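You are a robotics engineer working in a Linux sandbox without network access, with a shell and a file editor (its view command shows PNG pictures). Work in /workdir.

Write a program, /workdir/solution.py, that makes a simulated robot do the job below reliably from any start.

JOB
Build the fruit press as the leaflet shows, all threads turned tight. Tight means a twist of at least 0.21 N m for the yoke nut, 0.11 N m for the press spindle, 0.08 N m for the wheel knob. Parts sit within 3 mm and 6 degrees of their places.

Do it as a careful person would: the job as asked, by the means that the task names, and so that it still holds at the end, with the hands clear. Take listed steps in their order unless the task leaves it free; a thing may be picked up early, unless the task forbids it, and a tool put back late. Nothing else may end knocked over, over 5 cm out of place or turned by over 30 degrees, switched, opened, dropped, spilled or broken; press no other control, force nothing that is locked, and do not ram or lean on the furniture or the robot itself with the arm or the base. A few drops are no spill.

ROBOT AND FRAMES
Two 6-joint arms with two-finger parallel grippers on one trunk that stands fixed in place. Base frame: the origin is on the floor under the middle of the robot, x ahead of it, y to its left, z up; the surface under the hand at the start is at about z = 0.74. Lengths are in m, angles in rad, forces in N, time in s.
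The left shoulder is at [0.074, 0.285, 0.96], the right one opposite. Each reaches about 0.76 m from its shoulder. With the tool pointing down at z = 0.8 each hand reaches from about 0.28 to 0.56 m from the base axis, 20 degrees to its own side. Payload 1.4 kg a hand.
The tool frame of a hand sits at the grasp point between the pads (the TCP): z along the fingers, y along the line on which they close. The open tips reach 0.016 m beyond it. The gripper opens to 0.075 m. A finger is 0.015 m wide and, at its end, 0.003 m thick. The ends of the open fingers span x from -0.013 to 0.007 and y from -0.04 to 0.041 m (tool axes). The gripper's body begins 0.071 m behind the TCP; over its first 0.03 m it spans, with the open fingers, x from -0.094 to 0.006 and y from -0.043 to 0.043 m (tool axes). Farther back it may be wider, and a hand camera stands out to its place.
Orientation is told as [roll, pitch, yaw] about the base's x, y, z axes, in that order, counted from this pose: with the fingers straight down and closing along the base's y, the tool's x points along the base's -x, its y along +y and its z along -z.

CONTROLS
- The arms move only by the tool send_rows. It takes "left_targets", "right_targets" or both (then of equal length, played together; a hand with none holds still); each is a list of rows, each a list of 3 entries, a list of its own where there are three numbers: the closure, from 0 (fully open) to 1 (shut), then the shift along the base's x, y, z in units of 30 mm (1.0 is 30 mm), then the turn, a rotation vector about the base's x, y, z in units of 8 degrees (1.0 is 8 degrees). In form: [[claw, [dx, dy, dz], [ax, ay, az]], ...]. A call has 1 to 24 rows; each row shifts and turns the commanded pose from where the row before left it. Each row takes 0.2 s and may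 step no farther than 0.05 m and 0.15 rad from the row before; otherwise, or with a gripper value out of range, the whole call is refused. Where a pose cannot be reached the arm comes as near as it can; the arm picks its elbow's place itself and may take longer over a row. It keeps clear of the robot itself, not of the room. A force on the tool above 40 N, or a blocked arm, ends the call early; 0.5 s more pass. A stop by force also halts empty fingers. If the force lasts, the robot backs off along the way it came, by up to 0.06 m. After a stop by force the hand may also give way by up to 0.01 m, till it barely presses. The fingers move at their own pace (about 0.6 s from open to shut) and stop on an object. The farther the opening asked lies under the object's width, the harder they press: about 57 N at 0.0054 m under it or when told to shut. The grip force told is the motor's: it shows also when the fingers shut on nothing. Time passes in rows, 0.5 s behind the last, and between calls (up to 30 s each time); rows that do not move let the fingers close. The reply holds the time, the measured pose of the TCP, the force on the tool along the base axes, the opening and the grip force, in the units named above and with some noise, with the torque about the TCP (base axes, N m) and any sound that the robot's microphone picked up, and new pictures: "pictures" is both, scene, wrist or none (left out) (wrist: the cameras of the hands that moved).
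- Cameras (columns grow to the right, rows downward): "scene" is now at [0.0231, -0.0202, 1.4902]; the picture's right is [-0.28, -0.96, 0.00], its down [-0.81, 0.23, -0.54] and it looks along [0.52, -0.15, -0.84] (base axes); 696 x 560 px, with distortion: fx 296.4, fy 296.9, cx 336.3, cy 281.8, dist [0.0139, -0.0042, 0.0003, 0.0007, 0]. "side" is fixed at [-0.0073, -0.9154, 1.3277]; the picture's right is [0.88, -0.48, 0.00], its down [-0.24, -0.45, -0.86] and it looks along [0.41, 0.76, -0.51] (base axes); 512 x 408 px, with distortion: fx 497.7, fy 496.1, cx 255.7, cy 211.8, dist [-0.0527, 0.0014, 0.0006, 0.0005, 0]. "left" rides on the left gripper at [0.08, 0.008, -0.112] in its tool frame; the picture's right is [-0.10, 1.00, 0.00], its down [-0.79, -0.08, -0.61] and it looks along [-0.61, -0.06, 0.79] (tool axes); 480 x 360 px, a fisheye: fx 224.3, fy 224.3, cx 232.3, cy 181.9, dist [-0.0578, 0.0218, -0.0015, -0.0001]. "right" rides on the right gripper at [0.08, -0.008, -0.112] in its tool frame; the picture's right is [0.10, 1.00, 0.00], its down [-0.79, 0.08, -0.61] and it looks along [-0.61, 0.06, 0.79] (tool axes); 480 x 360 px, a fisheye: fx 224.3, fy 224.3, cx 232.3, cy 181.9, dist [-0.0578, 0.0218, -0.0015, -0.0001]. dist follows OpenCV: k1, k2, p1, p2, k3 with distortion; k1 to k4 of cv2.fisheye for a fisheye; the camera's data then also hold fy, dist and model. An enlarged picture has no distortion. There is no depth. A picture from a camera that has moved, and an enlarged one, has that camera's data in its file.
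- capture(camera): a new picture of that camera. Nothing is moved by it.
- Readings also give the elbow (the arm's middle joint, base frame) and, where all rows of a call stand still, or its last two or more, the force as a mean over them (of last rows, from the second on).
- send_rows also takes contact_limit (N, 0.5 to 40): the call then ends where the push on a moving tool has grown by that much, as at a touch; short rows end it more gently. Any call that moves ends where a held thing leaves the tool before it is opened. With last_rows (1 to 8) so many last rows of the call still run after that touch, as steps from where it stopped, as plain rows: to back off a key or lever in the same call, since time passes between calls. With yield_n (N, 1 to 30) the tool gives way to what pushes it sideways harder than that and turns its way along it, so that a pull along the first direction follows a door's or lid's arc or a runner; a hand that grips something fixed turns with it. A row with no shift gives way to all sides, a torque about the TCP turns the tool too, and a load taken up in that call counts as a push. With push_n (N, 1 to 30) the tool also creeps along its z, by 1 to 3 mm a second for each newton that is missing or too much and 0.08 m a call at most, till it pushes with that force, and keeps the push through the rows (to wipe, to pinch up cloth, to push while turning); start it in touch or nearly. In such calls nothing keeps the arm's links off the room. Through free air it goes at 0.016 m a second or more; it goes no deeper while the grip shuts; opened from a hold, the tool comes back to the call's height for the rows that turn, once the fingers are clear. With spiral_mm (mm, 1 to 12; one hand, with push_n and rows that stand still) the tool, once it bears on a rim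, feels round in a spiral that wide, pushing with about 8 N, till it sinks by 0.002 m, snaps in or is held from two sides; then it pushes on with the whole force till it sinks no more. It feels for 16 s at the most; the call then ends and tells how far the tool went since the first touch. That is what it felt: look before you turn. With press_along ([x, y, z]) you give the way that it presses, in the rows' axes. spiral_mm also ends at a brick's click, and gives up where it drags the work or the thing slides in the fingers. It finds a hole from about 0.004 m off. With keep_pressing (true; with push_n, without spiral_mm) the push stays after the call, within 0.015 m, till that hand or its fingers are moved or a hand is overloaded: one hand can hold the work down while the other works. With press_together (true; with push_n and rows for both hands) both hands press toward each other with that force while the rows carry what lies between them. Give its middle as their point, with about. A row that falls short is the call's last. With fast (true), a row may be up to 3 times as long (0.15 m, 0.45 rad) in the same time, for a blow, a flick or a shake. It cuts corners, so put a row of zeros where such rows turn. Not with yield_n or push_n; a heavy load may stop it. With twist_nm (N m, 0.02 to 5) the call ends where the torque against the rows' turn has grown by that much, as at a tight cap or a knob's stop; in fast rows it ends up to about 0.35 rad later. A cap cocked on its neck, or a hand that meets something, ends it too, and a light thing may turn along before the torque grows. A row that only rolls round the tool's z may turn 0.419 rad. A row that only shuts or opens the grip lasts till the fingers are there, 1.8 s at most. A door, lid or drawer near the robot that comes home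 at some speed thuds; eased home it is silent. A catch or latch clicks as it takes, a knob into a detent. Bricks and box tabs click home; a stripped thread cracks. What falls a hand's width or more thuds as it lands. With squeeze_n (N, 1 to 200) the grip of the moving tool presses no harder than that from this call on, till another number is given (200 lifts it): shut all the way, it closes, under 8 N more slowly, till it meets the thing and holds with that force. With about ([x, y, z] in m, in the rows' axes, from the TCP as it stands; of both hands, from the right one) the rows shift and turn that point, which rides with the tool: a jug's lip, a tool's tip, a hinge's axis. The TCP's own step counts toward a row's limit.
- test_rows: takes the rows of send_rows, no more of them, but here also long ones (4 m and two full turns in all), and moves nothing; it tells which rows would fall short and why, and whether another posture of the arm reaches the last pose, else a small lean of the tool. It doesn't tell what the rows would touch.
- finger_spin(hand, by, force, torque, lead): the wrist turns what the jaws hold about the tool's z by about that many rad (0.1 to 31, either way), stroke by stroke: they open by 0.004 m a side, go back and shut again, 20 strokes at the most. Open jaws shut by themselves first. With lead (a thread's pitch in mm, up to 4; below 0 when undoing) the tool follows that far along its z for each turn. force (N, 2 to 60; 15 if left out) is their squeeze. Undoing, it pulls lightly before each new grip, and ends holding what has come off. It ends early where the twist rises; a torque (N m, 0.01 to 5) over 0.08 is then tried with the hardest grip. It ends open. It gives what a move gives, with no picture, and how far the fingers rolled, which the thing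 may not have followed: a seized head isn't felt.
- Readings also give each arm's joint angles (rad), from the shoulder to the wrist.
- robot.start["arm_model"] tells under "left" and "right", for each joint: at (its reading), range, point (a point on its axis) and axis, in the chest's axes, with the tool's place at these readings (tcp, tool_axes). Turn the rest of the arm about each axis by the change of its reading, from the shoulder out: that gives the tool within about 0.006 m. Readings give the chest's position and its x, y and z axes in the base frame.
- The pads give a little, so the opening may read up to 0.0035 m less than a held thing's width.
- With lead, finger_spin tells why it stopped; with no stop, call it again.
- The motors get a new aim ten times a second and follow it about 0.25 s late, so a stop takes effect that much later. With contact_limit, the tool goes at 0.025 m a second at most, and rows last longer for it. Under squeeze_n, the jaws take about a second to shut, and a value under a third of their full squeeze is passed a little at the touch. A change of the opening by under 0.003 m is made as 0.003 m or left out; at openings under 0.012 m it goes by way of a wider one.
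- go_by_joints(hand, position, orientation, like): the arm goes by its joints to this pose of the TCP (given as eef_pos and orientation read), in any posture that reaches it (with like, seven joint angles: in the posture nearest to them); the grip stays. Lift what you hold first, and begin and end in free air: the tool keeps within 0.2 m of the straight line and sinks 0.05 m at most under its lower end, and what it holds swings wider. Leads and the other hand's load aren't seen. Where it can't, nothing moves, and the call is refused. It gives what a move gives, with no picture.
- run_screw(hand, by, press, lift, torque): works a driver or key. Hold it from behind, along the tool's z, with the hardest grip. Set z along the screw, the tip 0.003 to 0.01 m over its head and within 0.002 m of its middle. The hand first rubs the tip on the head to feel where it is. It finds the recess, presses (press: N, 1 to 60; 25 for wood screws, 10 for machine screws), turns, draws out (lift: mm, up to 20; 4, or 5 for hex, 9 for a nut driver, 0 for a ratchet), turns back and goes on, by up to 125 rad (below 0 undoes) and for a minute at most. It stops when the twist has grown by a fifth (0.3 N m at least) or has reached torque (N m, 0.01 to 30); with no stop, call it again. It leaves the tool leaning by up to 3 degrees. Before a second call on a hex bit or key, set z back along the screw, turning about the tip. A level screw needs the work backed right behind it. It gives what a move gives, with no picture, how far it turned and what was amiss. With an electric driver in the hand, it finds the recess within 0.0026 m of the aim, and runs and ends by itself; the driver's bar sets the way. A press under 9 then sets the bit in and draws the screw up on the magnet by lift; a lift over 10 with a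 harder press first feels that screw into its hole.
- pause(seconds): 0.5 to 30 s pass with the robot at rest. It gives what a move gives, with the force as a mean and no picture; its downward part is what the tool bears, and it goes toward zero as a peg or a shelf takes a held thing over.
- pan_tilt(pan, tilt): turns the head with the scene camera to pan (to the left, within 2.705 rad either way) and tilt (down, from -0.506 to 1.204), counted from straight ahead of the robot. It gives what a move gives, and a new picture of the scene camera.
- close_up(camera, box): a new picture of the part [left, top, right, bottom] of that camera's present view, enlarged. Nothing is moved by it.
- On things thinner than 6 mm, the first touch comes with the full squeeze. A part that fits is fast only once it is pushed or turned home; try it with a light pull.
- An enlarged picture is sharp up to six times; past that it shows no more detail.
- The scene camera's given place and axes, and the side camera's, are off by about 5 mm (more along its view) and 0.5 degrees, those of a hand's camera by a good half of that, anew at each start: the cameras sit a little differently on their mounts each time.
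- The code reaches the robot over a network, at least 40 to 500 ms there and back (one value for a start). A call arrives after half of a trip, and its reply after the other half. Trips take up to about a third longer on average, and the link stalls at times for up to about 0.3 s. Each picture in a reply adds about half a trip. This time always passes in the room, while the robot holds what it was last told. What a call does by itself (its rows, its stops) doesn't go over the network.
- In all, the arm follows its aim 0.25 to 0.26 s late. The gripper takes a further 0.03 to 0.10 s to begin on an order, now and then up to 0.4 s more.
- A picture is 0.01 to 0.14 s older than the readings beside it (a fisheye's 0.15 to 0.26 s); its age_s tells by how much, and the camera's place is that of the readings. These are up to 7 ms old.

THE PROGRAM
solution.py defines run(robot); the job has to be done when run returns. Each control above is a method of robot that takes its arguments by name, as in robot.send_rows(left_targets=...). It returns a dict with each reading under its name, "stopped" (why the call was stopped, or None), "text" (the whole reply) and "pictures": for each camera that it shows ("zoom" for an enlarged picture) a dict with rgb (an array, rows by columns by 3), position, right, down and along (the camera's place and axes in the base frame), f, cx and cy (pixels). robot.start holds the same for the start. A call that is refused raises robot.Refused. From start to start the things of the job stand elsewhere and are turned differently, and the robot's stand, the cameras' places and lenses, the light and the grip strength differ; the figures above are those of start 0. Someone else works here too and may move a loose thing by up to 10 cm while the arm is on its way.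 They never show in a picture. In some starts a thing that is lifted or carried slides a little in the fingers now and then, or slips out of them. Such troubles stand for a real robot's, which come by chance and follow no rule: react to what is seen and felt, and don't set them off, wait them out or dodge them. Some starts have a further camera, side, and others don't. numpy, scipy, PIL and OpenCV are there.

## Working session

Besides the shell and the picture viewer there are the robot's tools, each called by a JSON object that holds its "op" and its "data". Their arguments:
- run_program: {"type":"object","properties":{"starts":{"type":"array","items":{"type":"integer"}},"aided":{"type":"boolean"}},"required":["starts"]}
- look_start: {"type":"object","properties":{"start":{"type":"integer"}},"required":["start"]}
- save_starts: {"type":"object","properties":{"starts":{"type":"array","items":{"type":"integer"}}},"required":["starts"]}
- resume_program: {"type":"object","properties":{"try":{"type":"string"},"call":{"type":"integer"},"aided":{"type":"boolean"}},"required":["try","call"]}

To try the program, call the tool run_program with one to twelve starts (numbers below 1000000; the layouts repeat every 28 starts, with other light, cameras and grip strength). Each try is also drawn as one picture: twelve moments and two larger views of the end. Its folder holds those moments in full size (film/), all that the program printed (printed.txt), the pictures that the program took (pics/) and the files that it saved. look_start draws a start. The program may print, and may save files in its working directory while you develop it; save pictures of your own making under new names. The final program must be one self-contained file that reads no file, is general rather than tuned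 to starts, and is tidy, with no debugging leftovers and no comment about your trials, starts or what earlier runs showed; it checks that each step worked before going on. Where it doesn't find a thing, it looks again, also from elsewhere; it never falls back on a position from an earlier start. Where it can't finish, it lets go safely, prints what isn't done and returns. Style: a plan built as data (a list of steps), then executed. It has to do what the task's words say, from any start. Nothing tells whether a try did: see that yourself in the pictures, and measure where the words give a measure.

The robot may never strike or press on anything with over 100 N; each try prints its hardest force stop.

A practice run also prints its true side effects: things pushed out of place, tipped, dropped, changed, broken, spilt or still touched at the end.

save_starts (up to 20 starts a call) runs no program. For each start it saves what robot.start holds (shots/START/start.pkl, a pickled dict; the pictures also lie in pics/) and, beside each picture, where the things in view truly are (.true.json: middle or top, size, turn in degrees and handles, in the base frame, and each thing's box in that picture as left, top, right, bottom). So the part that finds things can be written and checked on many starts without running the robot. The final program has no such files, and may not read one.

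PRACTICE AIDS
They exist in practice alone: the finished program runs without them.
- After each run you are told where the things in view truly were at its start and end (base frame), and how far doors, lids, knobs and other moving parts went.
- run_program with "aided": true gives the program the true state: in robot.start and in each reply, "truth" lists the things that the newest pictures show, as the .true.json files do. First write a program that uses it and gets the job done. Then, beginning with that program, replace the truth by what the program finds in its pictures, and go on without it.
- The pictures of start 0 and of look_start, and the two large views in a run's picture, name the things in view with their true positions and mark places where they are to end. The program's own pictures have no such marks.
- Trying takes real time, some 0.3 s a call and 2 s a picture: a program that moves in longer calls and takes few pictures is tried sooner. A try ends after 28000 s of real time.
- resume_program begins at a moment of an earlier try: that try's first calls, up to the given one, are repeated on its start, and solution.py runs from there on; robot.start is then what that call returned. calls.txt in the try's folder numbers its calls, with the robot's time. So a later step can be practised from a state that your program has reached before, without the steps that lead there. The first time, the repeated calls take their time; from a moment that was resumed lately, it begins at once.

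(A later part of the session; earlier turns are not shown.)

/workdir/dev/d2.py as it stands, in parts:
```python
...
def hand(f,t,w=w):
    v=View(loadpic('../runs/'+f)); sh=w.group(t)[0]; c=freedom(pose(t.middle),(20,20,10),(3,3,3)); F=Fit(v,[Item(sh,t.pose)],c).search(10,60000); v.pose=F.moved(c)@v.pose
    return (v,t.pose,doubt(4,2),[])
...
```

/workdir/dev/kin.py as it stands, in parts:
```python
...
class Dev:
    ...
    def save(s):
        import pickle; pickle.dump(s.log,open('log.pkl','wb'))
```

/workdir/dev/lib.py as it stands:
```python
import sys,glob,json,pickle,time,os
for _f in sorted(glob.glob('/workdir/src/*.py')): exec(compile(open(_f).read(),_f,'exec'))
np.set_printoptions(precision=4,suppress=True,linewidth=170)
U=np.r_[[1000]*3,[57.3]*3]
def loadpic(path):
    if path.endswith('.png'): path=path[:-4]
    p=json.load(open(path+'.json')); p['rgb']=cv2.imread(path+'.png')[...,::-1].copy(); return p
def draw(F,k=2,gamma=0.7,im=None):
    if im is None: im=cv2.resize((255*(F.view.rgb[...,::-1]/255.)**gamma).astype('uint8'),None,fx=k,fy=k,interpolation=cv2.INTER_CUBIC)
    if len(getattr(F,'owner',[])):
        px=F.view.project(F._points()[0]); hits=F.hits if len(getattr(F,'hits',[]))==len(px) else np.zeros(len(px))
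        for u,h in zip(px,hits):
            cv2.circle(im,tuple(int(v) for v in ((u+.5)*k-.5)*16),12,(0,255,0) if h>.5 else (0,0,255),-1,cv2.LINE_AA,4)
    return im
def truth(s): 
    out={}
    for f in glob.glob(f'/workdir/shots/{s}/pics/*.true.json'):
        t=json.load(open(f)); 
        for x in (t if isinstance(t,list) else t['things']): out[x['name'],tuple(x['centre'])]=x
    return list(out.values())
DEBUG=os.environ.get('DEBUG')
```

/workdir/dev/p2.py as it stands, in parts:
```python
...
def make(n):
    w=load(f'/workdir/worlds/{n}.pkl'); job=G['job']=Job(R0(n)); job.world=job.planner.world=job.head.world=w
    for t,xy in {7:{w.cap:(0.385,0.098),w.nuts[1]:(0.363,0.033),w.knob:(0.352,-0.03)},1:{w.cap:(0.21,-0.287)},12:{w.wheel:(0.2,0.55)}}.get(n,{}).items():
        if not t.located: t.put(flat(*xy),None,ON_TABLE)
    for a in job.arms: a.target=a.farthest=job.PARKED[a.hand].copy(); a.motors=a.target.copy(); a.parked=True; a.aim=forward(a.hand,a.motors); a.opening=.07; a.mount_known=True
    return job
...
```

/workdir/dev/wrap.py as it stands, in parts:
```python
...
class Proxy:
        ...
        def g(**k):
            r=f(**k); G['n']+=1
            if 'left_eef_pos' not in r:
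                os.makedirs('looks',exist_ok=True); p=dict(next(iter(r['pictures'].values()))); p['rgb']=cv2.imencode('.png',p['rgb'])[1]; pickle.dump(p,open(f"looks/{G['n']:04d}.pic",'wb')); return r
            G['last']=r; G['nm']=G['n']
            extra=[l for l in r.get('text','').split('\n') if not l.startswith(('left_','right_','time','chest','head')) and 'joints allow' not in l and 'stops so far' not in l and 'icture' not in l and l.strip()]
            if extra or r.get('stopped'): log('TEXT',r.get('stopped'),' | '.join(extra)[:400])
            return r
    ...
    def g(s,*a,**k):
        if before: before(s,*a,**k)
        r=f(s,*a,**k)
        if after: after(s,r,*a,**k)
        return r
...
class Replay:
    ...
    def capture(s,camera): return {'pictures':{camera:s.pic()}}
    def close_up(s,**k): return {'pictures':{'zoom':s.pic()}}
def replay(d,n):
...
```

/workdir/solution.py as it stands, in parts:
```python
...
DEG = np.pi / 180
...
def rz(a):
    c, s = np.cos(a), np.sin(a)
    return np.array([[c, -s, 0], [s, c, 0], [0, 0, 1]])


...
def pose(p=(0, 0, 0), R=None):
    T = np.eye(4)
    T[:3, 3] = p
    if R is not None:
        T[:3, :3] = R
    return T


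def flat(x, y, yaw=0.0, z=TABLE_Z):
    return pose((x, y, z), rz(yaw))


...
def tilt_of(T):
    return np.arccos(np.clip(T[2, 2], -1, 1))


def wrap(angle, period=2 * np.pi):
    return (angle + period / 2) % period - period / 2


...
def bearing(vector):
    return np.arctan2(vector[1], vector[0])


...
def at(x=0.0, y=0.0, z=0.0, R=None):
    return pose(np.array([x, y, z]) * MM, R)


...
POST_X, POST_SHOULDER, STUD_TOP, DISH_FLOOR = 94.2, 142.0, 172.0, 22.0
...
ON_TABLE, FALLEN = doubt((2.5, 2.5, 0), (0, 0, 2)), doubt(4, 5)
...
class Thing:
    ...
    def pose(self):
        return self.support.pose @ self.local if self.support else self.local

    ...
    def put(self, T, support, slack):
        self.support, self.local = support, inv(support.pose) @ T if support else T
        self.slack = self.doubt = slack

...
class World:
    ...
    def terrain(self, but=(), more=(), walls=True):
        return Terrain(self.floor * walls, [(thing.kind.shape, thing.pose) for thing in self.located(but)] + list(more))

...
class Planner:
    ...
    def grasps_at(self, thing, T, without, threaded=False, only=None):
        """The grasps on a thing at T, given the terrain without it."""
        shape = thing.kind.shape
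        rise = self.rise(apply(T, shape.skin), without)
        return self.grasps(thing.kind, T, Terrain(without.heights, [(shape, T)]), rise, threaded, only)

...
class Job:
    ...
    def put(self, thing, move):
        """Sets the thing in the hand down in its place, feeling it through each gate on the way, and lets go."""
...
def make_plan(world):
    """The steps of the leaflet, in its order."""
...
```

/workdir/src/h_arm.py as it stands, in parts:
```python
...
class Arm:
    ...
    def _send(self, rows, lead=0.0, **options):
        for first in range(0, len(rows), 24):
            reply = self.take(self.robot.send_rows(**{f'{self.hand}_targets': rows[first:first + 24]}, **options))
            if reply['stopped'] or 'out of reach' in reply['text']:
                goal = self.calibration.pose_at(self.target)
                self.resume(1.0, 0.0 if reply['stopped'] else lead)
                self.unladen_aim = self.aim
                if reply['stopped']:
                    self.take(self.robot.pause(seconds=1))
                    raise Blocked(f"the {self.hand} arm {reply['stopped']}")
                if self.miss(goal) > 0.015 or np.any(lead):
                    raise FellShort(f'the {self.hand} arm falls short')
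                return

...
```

View /workdir/runs/047_start125/film.png

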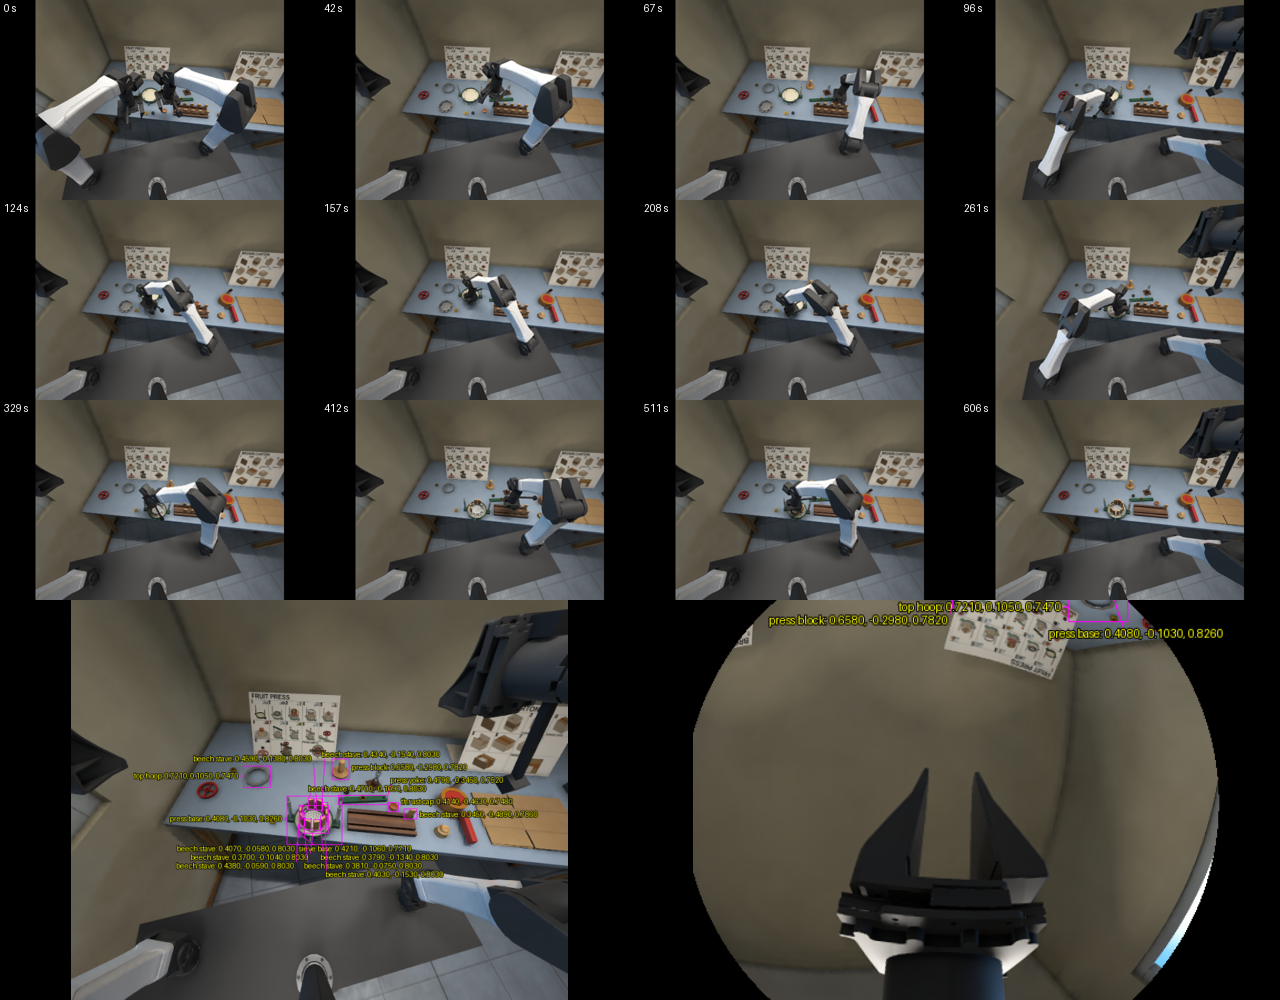

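```bash
cd /workdir/dev && cat p2.py; ls | grep -v states | tr '\n' ' ' | cut -c1-1500; grep -n "STAVE = \|^STAVE\b" -A6 ../solution.py | head -30; grep -n "class Terrain" -A50 ../solution.py; grep -n "def terrain" -A16 ../solution.py
```

```text
# the whole job on a perfect kinematic robot, without pictures

from wrap import *
W=sys.modules["wrap"]; W.log=lambda *a:None; W.save=lambda *a,**k:None
OUT=[]; S=dict(width=None,rows=0,turn=0)
class R0:
    def __init__(s,n): s.start=pickle.load(open(f'/workdir/shots/{n}/start.pkl','rb'))
def send(a,rows,**k):
    S['rows']+=len(rows)+5; a.motors=a.target-a.play*a.sides
    a.opening=max((1-a.closure)*WIDEST,S['width'] if a.closure==1 else 0)
    if 'twist_nm' in k:
        th,pl=S['screw']; S['turn']+=th.pose[2,3]-pl.pose[2,3]<.0004
        if S['turn']>0:
            if S['turn']>1: a.target=S['t']; a.motors=a.target-a.play*a.sides
            else: a.target=(S['t']+a.target)/2; a.motors=a.target-a.play*a.sides
            S['t']=a.target; raise Blocked('twist')
    S['t']=a.target
Arm._send=send
class Seen: fits=True
def look(j,arm,wanted=(),points=None,half=0):
    arm.calibration.looks+=1
    for t in j.world.things: t.sighting=Seen; t.doubt=np.minimum(t.doubt,.01) if t.doubt is not None else None
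Job.look=look
def rf(j,t,g): S['width']=g.width; S['turn']=0
hook(Job,'reach_for',rf); hook(Job,'screw',lambda j,t,p,*a:S.update(screw=(t,p)))
def bc(j,th,mv):
    a=mv.take.arm; OUT.append((th.name.split()[-1][:5]+':' if th.kind is not STAVE else '')+f'{a.hand[0]}{np.degrees(tilt_of(mv.take.pose)):.0f}'+('' if mv.take.firm else 'm')+('' if mv.take.gap>.009 else f'g{mv.take.gap*1e3:.0f}')+('' if mv.give.gap>.009 else f'G{mv.give.gap*1e3:.0f}')+(f's{j.planner.sweep(a,mv.give.pose,mv.place.pose[:3,3],-1):.1f}' if mv.place.thread else '')+('>' if mv.place.support in (None,j.world.rack,j.world.holder) else ''))
hook(Job,'carry',bc)
hook(Job,'pull',lambda j,g,s:OUT.append(f'pull{norm(s)*1e3:.0f}{g.arm.hand[0]}'))
hook(Job,'rake',lambda j,t,g,s:OUT.append(f'SLIDE {t.name} {g.arm.hand[0]}{np.degrees(tilt_of(g.pose)):.0f} {fmt(s*1e3,0)}'))
def rec(j,m): raise KeyError(m)
Job.recover=rec; World.find_side=lambda *a:None; Job.caught=lambda *a:True
def make(n):
    w=load(f'/workdir/worlds/{n}.pkl'); job=G['job']=Job(R0(n)); job.world=job.planner.world=job.head.world=w
    for t,xy in {7:{w.cap:(0.385,0.098),w.nuts[1]:(0.363,0.033),w.knob:(0.352,-0.03)},1:{w.cap:(0.21,-0.287)},12:{w.wheel:(0.2,0.55)}}.get(n,{}).items():
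        if not t.located: t.put(flat(*xy),None,ON_TABLE)
    for a in job.arms: a.target=a.farthest=job.PARKED[a.hand].copy(); a.motors=a.target.copy(); a.parked=True; a.aim=forward(a.hand,a.motors); a.opening=.07; a.mount_known=True
    return job
def whole(job):
    for st in make_plan(job.world): job.do(st)
if __name__=='__main__':
  for n in map(int,sys.argv[1:]):
    t0=time.time(); OUT.clear(); S['rows']=0; job=make(n)
    try: whole(job)
    except KeyError as e: e=e.args[0]; OUT.append('FAILED '+str(e)+' @'+'<'.join(f.name for f in traceback.extract_tb(e.__traceback__)[::-1] if f.name!='g')[:40])
    print(n,' '.join(OUT),f"[{S['rows']*.2:.0f}s {time.time()-t0:.0f}cpu]",flush=True)
O0.pkl __pycache__ allplan.sh allsurvey.sh b1.py b2.py b3.py b4.py b5.py b6.py ba.py c1.py c2.py cal.pkl cam.py crop.py d1.py d2.py d3.py d4.py dims.py drop.py e1.py e1_0.pkl e1_1.pkl e1_2.pkl e1_3.pkl e2.py e3.py e4.py e_.py ed.py f1.py f2.py f3.py f4.py f5.py fd.py final_v2.py g1.py g2.py g3.py g4.py g5.py h1.py k1.py k2.py k3.py k4.py kin.py lib.py log.txt lt.py mont_path.py ov ov.py p1.py p2.py p3.py pp.py q1.py q2.py q3.py q4.py q5.py q6.py q7.py q8.py q9.py refit.py s1.py s2.py s3.py s4.py s5.py shapes_p.py sm.py sol_full.py sol_mix.py sol_nut.py sol_part.py sol_probe.py sol_survey.py t1.py t2.py t3.py t_.py tmpq.py truthw.py unused.py w1.py wrap.py xscrew.py xscrew2.py y1.py y2.py y3.py y4.py y5.py y6.py y7.py zoom.py 
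486:STAVE = Kind('stave', Shape([prism(rectangle(7.8, 23.6), 0, STAVE_LENGTH)], (0.48, 0.3)), ('wood',), 2, 2,
487-             (pinch(0, 0, 70, 0, 8),), rests=(ry(np.pi / 2), rx(np.pi / 2)),
488-             makeshifts=(*(pinch(x, 0, 68, 90, 23.6) for x in (0, 4, 6.5)), *(pinch(0, y, 68, 0, 8) for y in (8, 14))),
489-             topples=True, leans=tuple(turn(lean * DEG) for turn in (ry, rx) for lean in (72, 50, 25)))
490-HOOP = Kind('hoop', Shape([prism(polygon(10, 58.4), HOOP_SKIRT, 14.9, polygon(10, 45.6), show='tTB'),
491-                           prism(polygon(10, 58.4), 0, HOOP_SKIRT, polygon(10, 55), show='bs')]),
492-            ('steel',), 10, 10, (pinch(52.2, 0, 13, 0, 12.7),))
1008:class Terrain:
1009-    """The height of whatever stands on and around the table, as seen from straight above."""
1010-    CORNER, CELLS, UNIT = np.array([-0.2, -0.95]), (1200, 1800), 0.25 * MM
1011-
1012-    def __init__(self, floor, placed):
1013-        self.heights, self.widened = floor.copy(), {}
1014-        for shape, T in placed:
1015-            for solid in shape.solids:
1016-                corners = (apply(T, solid.skin)[:, :2] - self.CORNER) / MM
1017-                low = np.maximum(corners.min(0).astype(int) - 1, 0)
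1018-                high = np.minimum(corners.max(0).astype(int) + 3, self.CELLS)
1019-                x, y = np.meshgrid(*(self.CORNER[k] + np.arange(low[k], high[k]) * MM for k in (0, 1)), indexing='ij')
1020-                patch = self.heights[low[0]:high[0], low[1]:high[1]]
1021-                patch[:] = np.maximum(patch, (solid.heights(T, x, y) - TABLE_Z) / self.UNIT)
1022-
1023-    def above(self, points, margin):
1024-        """How far the points lie above the highest thing within the margin (mm) around them."""
1025-        cell = 1 if margin <= 8 else 3 if margin <= 20 else 6
1026-        if margin not in self.widened:
1027-            coarse = cv2.dilate(self.heights, np.ones((cell, cell)))[::cell, ::cell]
1028-            across = 2 * int(round(margin / cell)) + 1
1029-            self.widened[margin] = cv2.dilate(coarse, cv2.getStructuringElement(cv2.MORPH_ELLIPSE, (across, across)))
1030-        heights = self.widened[margin]
1031-        index = np.clip((points[..., :2] - self.CORNER) / (cell * MM) + 0.5, 0, np.array(heights.shape) - 1).astype(int)
1032-        return points[..., 2] - TABLE_Z - heights[index[..., 0], index[..., 1]] * self.UNIT
1033-
1034-    def clear(self, points, margin, below=None):
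1035-        return self.above(points, margin).min() > (margin if below is None else below) * MM
1036-
1037-
1038-class World:
1039-    """The things of the job, and the room around them."""
1040-
1041-    def __init__(self):
1042-        self.base, self.rack, self.holder = Thing('press base', BASE), Thing('rack', RACK), Thing('holder', HOLDER)
1043-        self.staves = [Thing(f'stave {k + 1}', STAVE, self.rack, slot, doubt((0.5, 2, 0), (0.5, 1, 1)), np.zeros(6))
1044-                       for k, slot in enumerate(RACK_SLOTS)]
1045-        self.spindle = Thing('spindle', SPINDLE, self.holder, at(z=HOLDER_FLOOR),
1046-                             doubt((0.7, 0.7, 0.4), 2), doubt((0.3, 0.3, 0), (1, 1, 45)))
1047-        self.sieve, self.hoop, self.block = Thing('sieve', SIEVE), Thing('hoop', HOOP), Thing('press block', BLOCK)
1048-        self.cap, self.yoke, self.wheel = Thing('thrust cap', CAP), Thing('yoke', YOKE), Thing('hand wheel', WHEEL)
1049-        self.nuts, self.knob = [Thing('first nut', NUT), Thing('second nut', NUT)], Thing('knob', KNOB)
1050-        self.things = [self.base, self.rack, self.sieve, self.hoop, self.block, self.yoke, self.holder, self.wheel,
1051-                       self.cap, *self.nuts, self.knob, self.spindle, *self.staves]
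1052-        self.floor = np.zeros(Terrain.CELLS, np.int16)
1053-        self.table = self.spare = None
1054-
1055-    def located(self, but=()):
1056-        return [thing for thing in self.things if thing.located and not set(thing.stack) & set(but)]
1057-
1058-    def missing(self):
1079:    def terrain(self, but=(), more=(), walls=True):
1080-        return Terrain(self.floor * walls, [(thing.kind.shape, thing.pose) for thing in self.located(but)] + list(more))
1081-
1082-    def buried(self, thing):
1083-        """Whether a thing is lost, or has fallen and lies under another."""
1084-        return not thing.located or thing.astray and not self.terrain([thing]).clear(
1085-            apply(thing.pose, thing.kind.shape.skin), 0, -12)
1086-
1087-    def read_room(self, view):
1088-        """Finds the table; what stands behind its last visible part counts as a wall."""
1089-        cell = 5
1090-        x, y = np.meshgrid(*(Terrain.CORNER[k] + np.arange(2, Terrain.CELLS[k], cell) * MM for k in (0, 1)),
1091-                           indexing='ij')
1092-        points, eye = np.c_[x.ravel(), y.ravel(), np.full(x.size, TABLE_Z + MM)], view.pose[:3, 3]
1093-        pixels, palette = view.project(points), view.palette
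1094-        shows = ((palette.mask(['table']) > 0.25) & (palette.light > -0.9)).astype(np.uint8)
1095-        columns, rows = np.clip(pixels, 0, view.size - 1).round().astype(int).T
```

```bash
cd /workdir && grep -n "def hand_clouds" -B3 -A32 solution.py; grep -n "def clears_robot" -A22 solution.py; grep -n "def joint_room" -A8 solution.py; ls runs/047_start125/pics | wc -l; ls shots | tr '\n' ' '
```

```text
1398-
1399-
1400-@functools.lru_cache(maxsize=64)
1401:def hand_clouds(opening):
1402-    """Points on the fingertips, and on the rest of the hand."""
1403-    tips, backs = (np.vstack([cloud[side] + [0, side * opening / 2, 0] for side in cloud])
1404-                   for cloud in (FINGER_TIPS, FINGER_BACKS))
1405-    return tips, np.vstack([backs, PALM_CLOUD])
1406-
1407-
1408-def clears_robot(hand, joints, opening):
1409-    """Whether the robot will let the hand go there; it goes by the motors to keep it off its body and the upper arm."""
1410-    T, (_, shoulder, elbow, *_), _ = chain(hand, joints)
1411-    points = apply(T, np.vstack(hand_clouds(opening))[::3])
1412-    along = ((points - shoulder) @ (elbow - shoulder) / UPPER_ARM ** 2).clip(0, 1)
1413-    return (norm(points - shoulder - np.outer(along, elbow - shoulder), axis=1).min() > 0.055
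1414-            and all(solid.depth(points).max() < -margin * MM for solid, margin in zip(ROBOT.shape.solids, (5, 18, 18))))
1415-
1416-
1417-# ---------------------------------------------------------------- an arm
1418-
1419-class Calibration:
1420-    """Where a hand truly is at given motor angles: a Kalman filter on the arm's errors, fed by the hand's camera."""
1421-    OFFSET, PLAY, SCALE, DRIFT, STAND, TOOL = (slice(6 * k, 6 * k + 6) for k in range(6))
1422-    MIDDLE, PIVOT = np.array([0, 0.3, 1.5, 1.2, 0, 0]), pose((0.45, -0.1, TABLE_Z))
1423-    WANDER = np.array([2, 2.5, 3, 4, 4, 4]) * 1e-3
1424-
1425-    def __init__(self, hand):
1426-        self.hand, self.last, self.looks = hand, self.MIDDLE, 0
1427-        self.errors = np.zeros(36)
1428-        self.errors[self.PLAY] = np.array([-2, -0.5, -2, -2, -2, -2]) * 1e-3
1429-        self.covariance = np.diag(np.r_[np.array([1.2, 1.2, 1.5, 2.5, 2.5, 2.5]) * DEG, [0.003] * 6, [0.008] * 6,
1430-                                        self.WANDER, doubt((6, 6, 1.5), (0.1, 0.1, 0.5)), doubt(1, 0.3)] ** 2)
1431-
1432-    def _stand(self):
1433-        return self.PIVOT @ offset(self.errors[self.STAND]) @ inv(self.PIVOT)
1408:def clears_robot(hand, joints, opening):
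1409-    """Whether the robot will let the hand go there; it goes by the motors to keep it off its body and the upper arm."""
1410-    T, (_, shoulder, elbow, *_), _ = chain(hand, joints)
1411-    points = apply(T, np.vstack(hand_clouds(opening))[::3])
1412-    along = ((points - shoulder) @ (elbow - shoulder) / UPPER_ARM ** 2).clip(0, 1)
1413-    return (norm(points - shoulder - np.outer(along, elbow - shoulder), axis=1).min() > 0.055
1414-            and all(solid.depth(points).max() < -margin * MM for solid, margin in zip(ROBOT.shape.solids, (5, 18, 18))))
1415-
1416-
1417-# ---------------------------------------------------------------- an arm
1418-
1419-class Calibration:
1420-    """Where a hand truly is at given motor angles: a Kalman filter on the arm's errors, fed by the hand's camera."""
1421-    OFFSET, PLAY, SCALE, DRIFT, STAND, TOOL = (slice(6 * k, 6 * k + 6) for k in range(6))
1422-    MIDDLE, PIVOT = np.array([0, 0.3, 1.5, 1.2, 0, 0]), pose((0.45, -0.1, TABLE_Z))
1423-    WANDER = np.array([2, 2.5, 3, 4, 4, 4]) * 1e-3
1424-
1425-    def __init__(self, hand):
1426-        self.hand, self.last, self.looks = hand, self.MIDDLE, 0
1427-        self.errors = np.zeros(36)
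1428-        self.errors[self.PLAY] = np.array([-2, -0.5, -2, -2, -2, -2]) * 1e-3
1429-        self.covariance = np.diag(np.r_[np.array([1.2, 1.2, 1.5, 2.5, 2.5, 2.5]) * DEG, [0.003] * 6, [0.008] * 6,
1430-                                        self.WANDER, doubt((6, 6, 1.5), (0.1, 0.1, 0.5)), doubt(1, 0.3)] ** 2)
175:def joint_room(q):
176-    """How far the nearest joint is from its end (rad); 0.1 rad also stand for 0.01 m that the arm can still stretch."""
177-    bend, least = q[..., 2] - STRAIGHT_ELBOW, JOINT_LOW[2] - STRAIGHT_ELBOW
178-    stretch = (UPPER_ARM + FOREARM) / 8 * (bend * np.abs(bend) - least ** 2)
179-    return np.minimum(np.minimum(q - JOINT_LOW + [0, 0, 9, 0, 0, 0], JOINT_HIGH - q).min(-1), 10 * stretch)
180-
181-
182-def within_reach(q, straighter=0.0):
183-    """The nearest joint angles that the arm can take, if the elbow may be that much straighter than otherwise."""
172
0 1 10 11 12 13 14 15 16 17 18 19 2 3 4 5 56 57 58 59 6 60 61 62 63 64 65 66 67 68 69 7 70 71 72 73 74 75 8 9 
```

```bash
cd /workdir/dev && export OMP_NUM_THREADS=1 OPENBLAS_NUM_THREADS=1 && grep -n "def pinch" -A6 ../solution.py; cat > z1.py <<'EOF'
from p2 import *
import p2
def build(n=13, bx=0.421, by=-0.106, byaw=-111, syaw=106, miss=34):
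    job=make(n); w=job.world
    w.base.put(flat(bx,by,byaw*DEG),None,ON_TABLE)
    w.sieve.put(w.base.pose@at(z=DISH_FLOOR,R=rz((syaw-byaw)*DEG)),w.base,ON_TABLE)
    w.cap.put(flat(0.414,-0.463,0),None,ON_TABLE)
    plan=make_plan(w); pockets=plan[2].places
    pockets.sort(key=lambda p:abs(wrap(bearing(p.pose[:3,3]-w.base.pose[:3,3])-miss*DEG)))
    st=[s for s in w.staves if s.name!='stave 5']
    for s,p in zip(st,pockets[1:]): s.put(p.pose,p.support,p.slack)
    return job,w,w.staves[4],pockets
if __name__=='__main__':
    job,w,s,pockets=build()
    print('base mid',w.base.middle, [np.round(p.pose[:3,3],3) for p in pockets[:3]])
    for syaw in np.arange(100,113,1.5):
        job,w,s,pockets=build(syaw=syaw)
        wo=w.terrain([s]); g=job.planner.grasps_at(s,pockets[0].entry,wo)
        print(syaw,[(k[0].hand[0],int(k[1]),round(np.degrees(tilt_of(v.pose))),round(v.gap*1e3),v.firm,round(v.cost,1)) for k,v in g.items() if v.firm], len(g))
EOF
python3 z1.py 2>&1 | cut -c1-400
```

```text
456:def pinch(x, y, z, axis_deg, width):
457-    """A place for the pads: a frame between them whose y is the closing line, and the width there."""
458-    return at(x, y, z, rz((axis_deg - 90) * DEG)), width * MM
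459-
460-
461-@dataclass(eq=False)
462-class Kind:
base mid [ 0.421 -0.106  0.826] [array([ 0.462, -0.078,  0.765]), array([ 0.471, -0.108,  0.765]), array([ 0.438, -0.059,  0.765])]
100.0 [('l', 21, 30, 10, True, np.float64(3.4)), ('l', 57, 30, 10, True, np.float64(3.4)), ('r', 18, 0, 10, True, np.float64(3.3)), ('r', 54, 0, 10, True, np.float64(3.3)), ('r', 17, 10, 10, True, np.float64(3.7)), ('r', 53, 10, 10, True, np.float64(3.7)), ('r', 19, 10, 10, True, np.float64(3.8)), ('r', 55, 10, 10, True, np.float64(3.8)), ('r', 56, 20, 10, True, np.float64(5.2)), ('r', 20, 20, 10,
101.5 [('l', 21, 30, 10, True, np.float64(3.1)), ('l', 57, 30, 10, True, np.float64(3.1)), ('r', 18, 0, 10, True, np.float64(3.5)), ('r', 54, 0, 10, True, np.float64(3.5)), ('r', 19, 10, 10, True, np.float64(3.6)), ('r', 55, 10, 10, True, np.float64(3.6)), ('r', 17, 10, 10, True, np.float64(4.5)), ('r', 53, 10, 10, True, np.float64(4.5)), ('r', 20, 20, 10, True, np.float64(5.0)), ('r', 56, 20, 10,
103.0 [('l', 21, 30, 10, True, np.float64(3.0)), ('l', 57, 30, 10, True, np.float64(3.0)), ('r', 19, 10, 10, True, np.float64(3.5)), ('r', 55, 10, 10, True, np.float64(3.5)), ('r', 18, 0, 10, True, np.float64(3.7)), ('r', 54, 0, 10, True, np.float64(3.7)), ('r', 20, 20, 10, True, np.float64(4.3)), ('r', 56, 20, 10, True, np.float64(4.3)), ('r', 17, 10, 10, True, np.float64(4.7)), ('r', 53, 10, 10,
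104.5 [('l', 21, 30, 10, True, np.float64(2.9)), ('l', 57, 30, 10, True, np.float64(2.9)), ('r', 19, 10, 10, True, np.float64(3.3)), ('r', 55, 10, 10, True, np.float64(3.3)), ('r', 20, 20, 10, True, np.float64(3.7)), ('r', 56, 20, 10, True, np.float64(3.7)), ('r', 18, 0, 10, True, np.float64(3.9)), ('r', 54, 0, 10, True, np.float64(3.9)), ('r', 17, 10, 10, True, np.float64(4.9)), ('r', 53, 10, 10,
106.0 [('r', 19, 10, 10, True, np.float64(3.1)), ('r', 55, 10, 10, True, np.float64(3.1)), ('r', 20, 20, 10, True, np.float64(3.4)), ('r', 56, 20, 10, True, np.float64(3.4)), ('r', 18, 0, 10, True, np.float64(4.2)), ('r', 54, 0, 10, True, np.float64(4.2)), ('r', 17, 10, 10, True, np.float64(5.1)), ('r', 53, 10, 10, True, np.float64(5.1))] 23
107.5 [('r', 19, 10, 10, True, np.float64(3.0)), ('r', 55, 10, 10, True, np.float64(3.0)), ('r', 20, 20, 10, True, np.float64(3.1)), ('r', 56, 20, 10, True, np.float64(3.1)), ('r', 18, 0, 10, True, np.float64(4.4)), ('r', 54, 0, 10, True, np.float64(4.4))] 19
109.0 [('r', 20, 20, 10, True, np.float64(2.8)), ('r', 56, 20, 10, True, np.float64(2.8)), ('r', 19, 10, 10, True, np.float64(2.9)), ('r', 55, 10, 10, True, np.float64(2.9)), ('r', 18, 0, 10, True, np.float64(4.4)), ('r', 54, 0, 10, True, np.float64(4.4))] 18
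110.5 [('r', 20, 20, 10, True, np.float64(2.6)), ('r', 56, 20, 10, True, np.float64(2.6)), ('r', 19, 10, 10, True, np.float64(2.8)), ('r', 55, 10, 10, True, np.float64(2.8)), ('r', 18, 0, 10, True, np.float64(4.4)), ('r', 54, 0, 10, True, np.float64(4.4))] 17
112.0 [('r', 20, 20, 10, True, np.float64(2.5)), ('r', 56, 20, 10, True, np.float64(2.5)), ('r', 19, 10, 10, True, np.float64(2.6)), ('r', 55, 10, 10, True, np.float64(2.6)), ('r', 18, 0, 10, True, np.float64(4.5)), ('r', 54, 0, 10, True, np.float64(4.5))] 14
```

```bash
cd /workdir && ls runs/047_start125/pics | grep png | tail -14 | tr '\n' ' '; ls runs/047_start125/film; python3 - <<'EOF'
from PIL import Image
import glob
f=sorted(glob.glob('/workdir/runs/047_start125/pics/*zoom.png'))[-6:]
ims=[Image.open(x).convert('RGB') for x in f]; print([i.size for i in ims])
W=520
M=Image.new('RGB',(W*3,W*2))
for k,i in enumerate(ims):
    i.thumbnail((W,W)); M.paste(i,((k%3)*W,(k//3)*W))
M.save('/tmp/m125.png')
EOF
```

```text
306_zoom.png 314_zoom.png 318_zoom.png 325_zoom.png 328_right.png 329_zoom.png 336_zoom.png 339_zoom.png 345_zoom.png 347_right.png 348_zoom.png 356_zoom.png 360_zoom.png 366_zoom.png 00_0s.png
01_42s.png
02_67s.png
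03_96s.png
04_124s.png
05_157s.png
06_208s.png
07_261s.png
08_329s.png
09_412s.png
10_511s.png
11_606s.png
[(480, 480), (480, 480), (480, 480), (480, 480), (480, 480), (480, 480)]
```

View /tmp/m125.png

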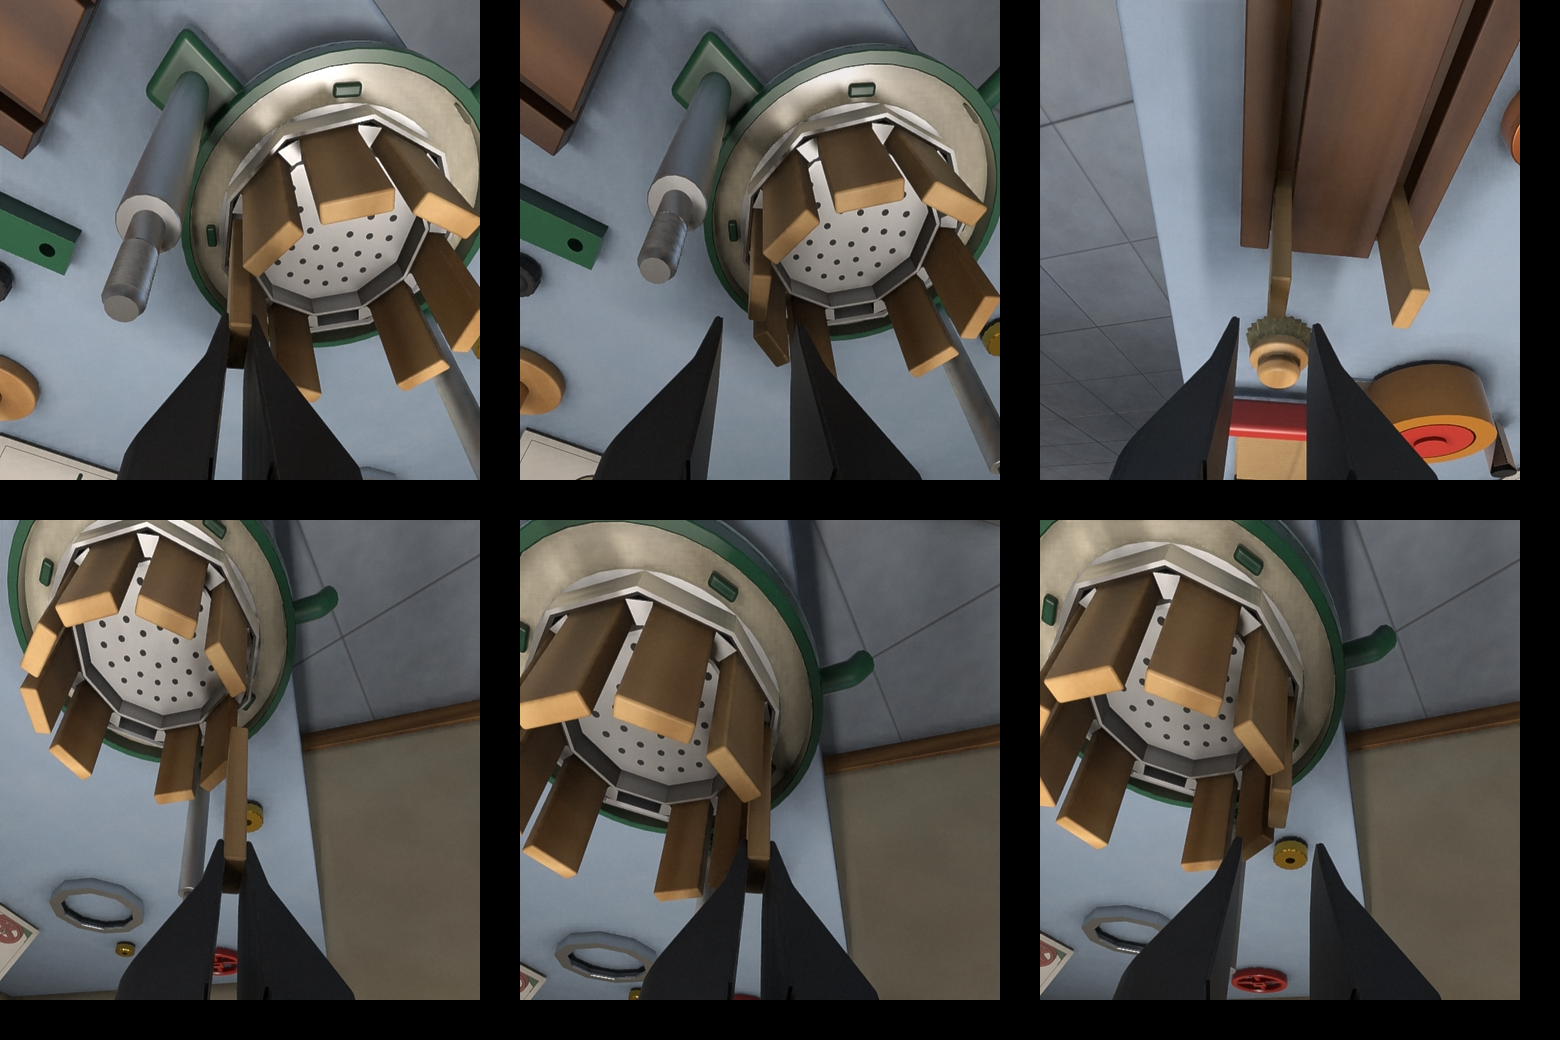

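```bash
cd /workdir && sed -n 255,325p runs/047_start125/calls.txt | tr '\n' ';' | sed 's/send_rows/R/g; s/close_up/Z/g' | cut -c1-1500; echo; cat runs/047_start125/pics/366_zoom.json | head -c 900; echo; sed -n 1,60p dev/wrap.py | cut -c1-200; cat dev/sol_full.py | head -30
```

```text
255 459.3 s Z;256 462.8 s R;257 465.4 s R;258 465.4 s Z;259 469.0 s R;260 470.3 s R;261 471.1 s R;262 472.1 s R;263 473.9 s R;264 474.0 s Z;265 477.1 s R;266 481.9 s R;267 481.9 s capture;268 482.2 s Z;269 485.4 s R;270 486.9 s R;271 487.9 s R;272 490.3 s R;273 495.6 s R;274 498.8 s R;275 498.8 s Z;276 502.1 s R;277 504.7 s R;278 507.8 s R;279 507.9 s Z;280 511.3 s R;281 512.7 s R;282 513.5 s R;283 514.4 s R;284 516.3 s R;285 516.4 s Z;286 523.9 s R;287 527.6 s R;288 527.7 s capture;289 528.0 s Z;290 531.3 s R;291 532.9 s R;292 533.9 s R;293 535.8 s R;294 541.2 s R;295 541.2 s Z;296 544.8 s R;297 547.4 s R;298 547.4 s Z;299 551.2 s R;300 552.5 s R;301 553.4 s R;302 554.4 s R;303 556.3 s R;304 556.4 s Z;305 563.5 s R;306 563.6 s capture;307 563.9 s Z;308 567.1 s R;309 568.9 s R;310 569.9 s R;311 572.2 s R;312 577.6 s R;313 579.8 s R;314 579.8 s Z;315 583.6 s R;316 586.1 s R;317 589.1 s R;318 589.2 s Z;319 593.0 s R;320 594.4 s R;321 595.2 s R;322 596.1 s R;323 598.0 s R;324 598.1 s Z;325 606.5 s R;

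{"position": [0.3147, -0.1791, 0.9544], "right": [-0.8315, 0.5555, 0.0004], "down": [0.3065, 0.4582, 0.8343], "along": [0.4633, 0.694, -0.5513], "f": 396.8, "cx": 237.5, "cy": 371.1, "age_s": 0.203}
import lib
from lib import *
import gzip,hashlib,traceback
KINDS={k.name:k for k in vars(lib).values() if isinstance(k,Kind)}
G=dict(n=0,job=None,fits=[],last=None,pic=0)
def log(*a):
    with open('log.txt','a') as f: print(f"[{G['n']}]",*a,file=f)
def crash():
    t=traceback.format_exc(); log(t); print(f"[{G['n']}]",t.strip().split('\n')[-1][:100])
class Proxy:
    def __init__(s,r): s._r=r; s.start=r.start; s.Refused=r.Refused
    def __getattr__(s,name):
        f=getattr(s._r,name)
        def g(**k):
            r=f(**k); G['n']+=1
            if 'left_eef_pos' not in r:
                os.makedirs('looks',exist_ok=True); p=dict(next(iter(r['pictures'].values()))); p['rgb']=cv2.imencode('.png',p['rgb'])[1]; pickle.dump(p,open(f"looks/{G['n']:04d}.pic",'wb')); return r
            G['last']=r; G['nm']=G['n']
            extra=[l for l in r.get('text','').split('\n') if not l.startswith(('left_','right_','time','chest','head')) and 'joints allow' not in l and 'stops so far' not in l and 'icture' not in l a
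            if extra or r.get('stopped'): log('TEXT',r.get('stopped'),' | '.join(extra)[:400])
            return r
        return g
def key(r): return hashlib.md5(repr([r['time'],list(r['left_eef_pos']),list(r['right_eef_pos'])]).encode()).hexdigest()[:12]
def save(tag,extra=None,path=None):
    job=G['job']
    for a in job.arms: a.lens.rgb=a.lens.gx=a.lens.gy=None
    class P(pickle.Pickler):
        def persistent_id(s,o): return 'robot' if isinstance(o,Proxy) else 'FALLEN' if o is FALLEN else 'ON_TABLE' if o is ON_TABLE else o.name if isinstance(o,Kind) and o.name in KINDS else None
    os.makedirs('/workdir/states',exist_ok=True); k=key(G['last'])
    if not path and G.get('n0')==G['n']: return
    with gzip.open(path or f'/workdir/states/{k}.pkl','wb',1) as f: P(f).dump((job,G['nm'],extra))
    if not path: log('STATE',tag,k,'call',G['nm'],'t',G['last']['time'])
def load(k,robot=None):
    class P(pickle.Unpickler):
        def persistent_load(s,i): return robot if i=='robot' else FALLEN if i=='FALLEN' else ON_TABLE if i=='ON_TABLE' else KINDS[i]
    with gzip.open(k if '/' in k else f'/workdir/states/{k}.pkl','rb') as f: return P(f).load()
def hook(cls,name,before=None,after=None):
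    f=getattr(cls,name)
    def g(s,*a,**k):
        if before: before(s,*a,**k)
        r=f(s,*a,**k)
        if after: after(s,r,*a,**k)
        return r
    setattr(cls,name,g)
def fmt(x,d=1): return '('+' '.join(f'{v:.{d}f}' for v in x)+')'
def ms(i): return f'{i.seen}/{i.match*100:.0f}/{i.weakest*100:.0f}'
def sent(a,r,rows,**k):
    T=a.calibration.pose_at(a.target); P=a.pose
    log(f' {a.hand[0]} rows{len(rows)} z{(P[2,3]-TABLE_Z)*1e3:.0f} lag',fmt((apply(P,PAD)-apply(T,PAD))*1e3),fmt(np.degrees(rlog(P[:3,:3]@T[:3,:3].T))),'F',fmt(a.force,0),'M',fmt(a.moment,2),f'w{a.ope
def refined(f,r,*a,**k):
    if f not in G['fits']: G['fits'].append(f)
def before_look(j,arm,*a,**k):
    if isinstance(arm.robot,Proxy): os.makedirs('looks',exist_ok=True); save('',(arm,a,k),f"looks/{G['n']+1:04d}.pkl")
    G['fits']=[]; G['was']=(arm.pose,arm.hold,{t:t.pose for t in j.world.located()}); G['t0']=time.process_time()
def after_look(j,view,arm,wanted=(),points=None,half=0):
    P,H,was=G['was']; ts=[t for t in j.world.things if t.sighting and t.sighting.seen>=12 and t.located]; ts=sorted(ts,key=lambda t:(t not in wanted,-t.sighting.seen))[:4]
    s=' '.join(f"{t.name.split()[-1]}:{ms(t.sighting)}"+(fmt((t.middle-apply(was[t],t.kind.shape.centre))*1e3) if t in wanted else '') for t in ts)
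    mine=[f for f in G['fits'] if f.camera is None]
    h=f" held {ms(mine[-1].items[0])} d"+fmt(twist_of(pose(-PAD)@arm.hold@inv(H)@pose(PAD))*U) if arm.held and mine else ''
    log(' LOOK',arm.hand[0],'corr',fmt((arm.pose[:3,3]-P[:3,3])*1e3),fmt(np.degrees(rlog(arm.pose[:3,:3]@P[:3,:3].T))),s+h,f"{time.process_time()-G['t0']:.1f}s")
import sys
sys.path.insert(0,'/workdir/dev')
from drop import *
import lib
real=lib.run
def traced(name):
    f=getattr(Job,name)
    def g(s,*a):
        try: return f(s,*a)
        except Exception: crash(); raise
    setattr(Job,name,g)
hook(Job,'prepare',lambda j:G.update(job=j),lambda j,r:(log('missing',[t.name for t in j.world.things if not t.located]),save('prepared')))
hook(Job,'retire',after=lambda j,r:save('end'))
traced('prepare'); traced('do')
def run(robot):
    robot=Proxy(robot); G['last']=robot.start; real(robot)
```

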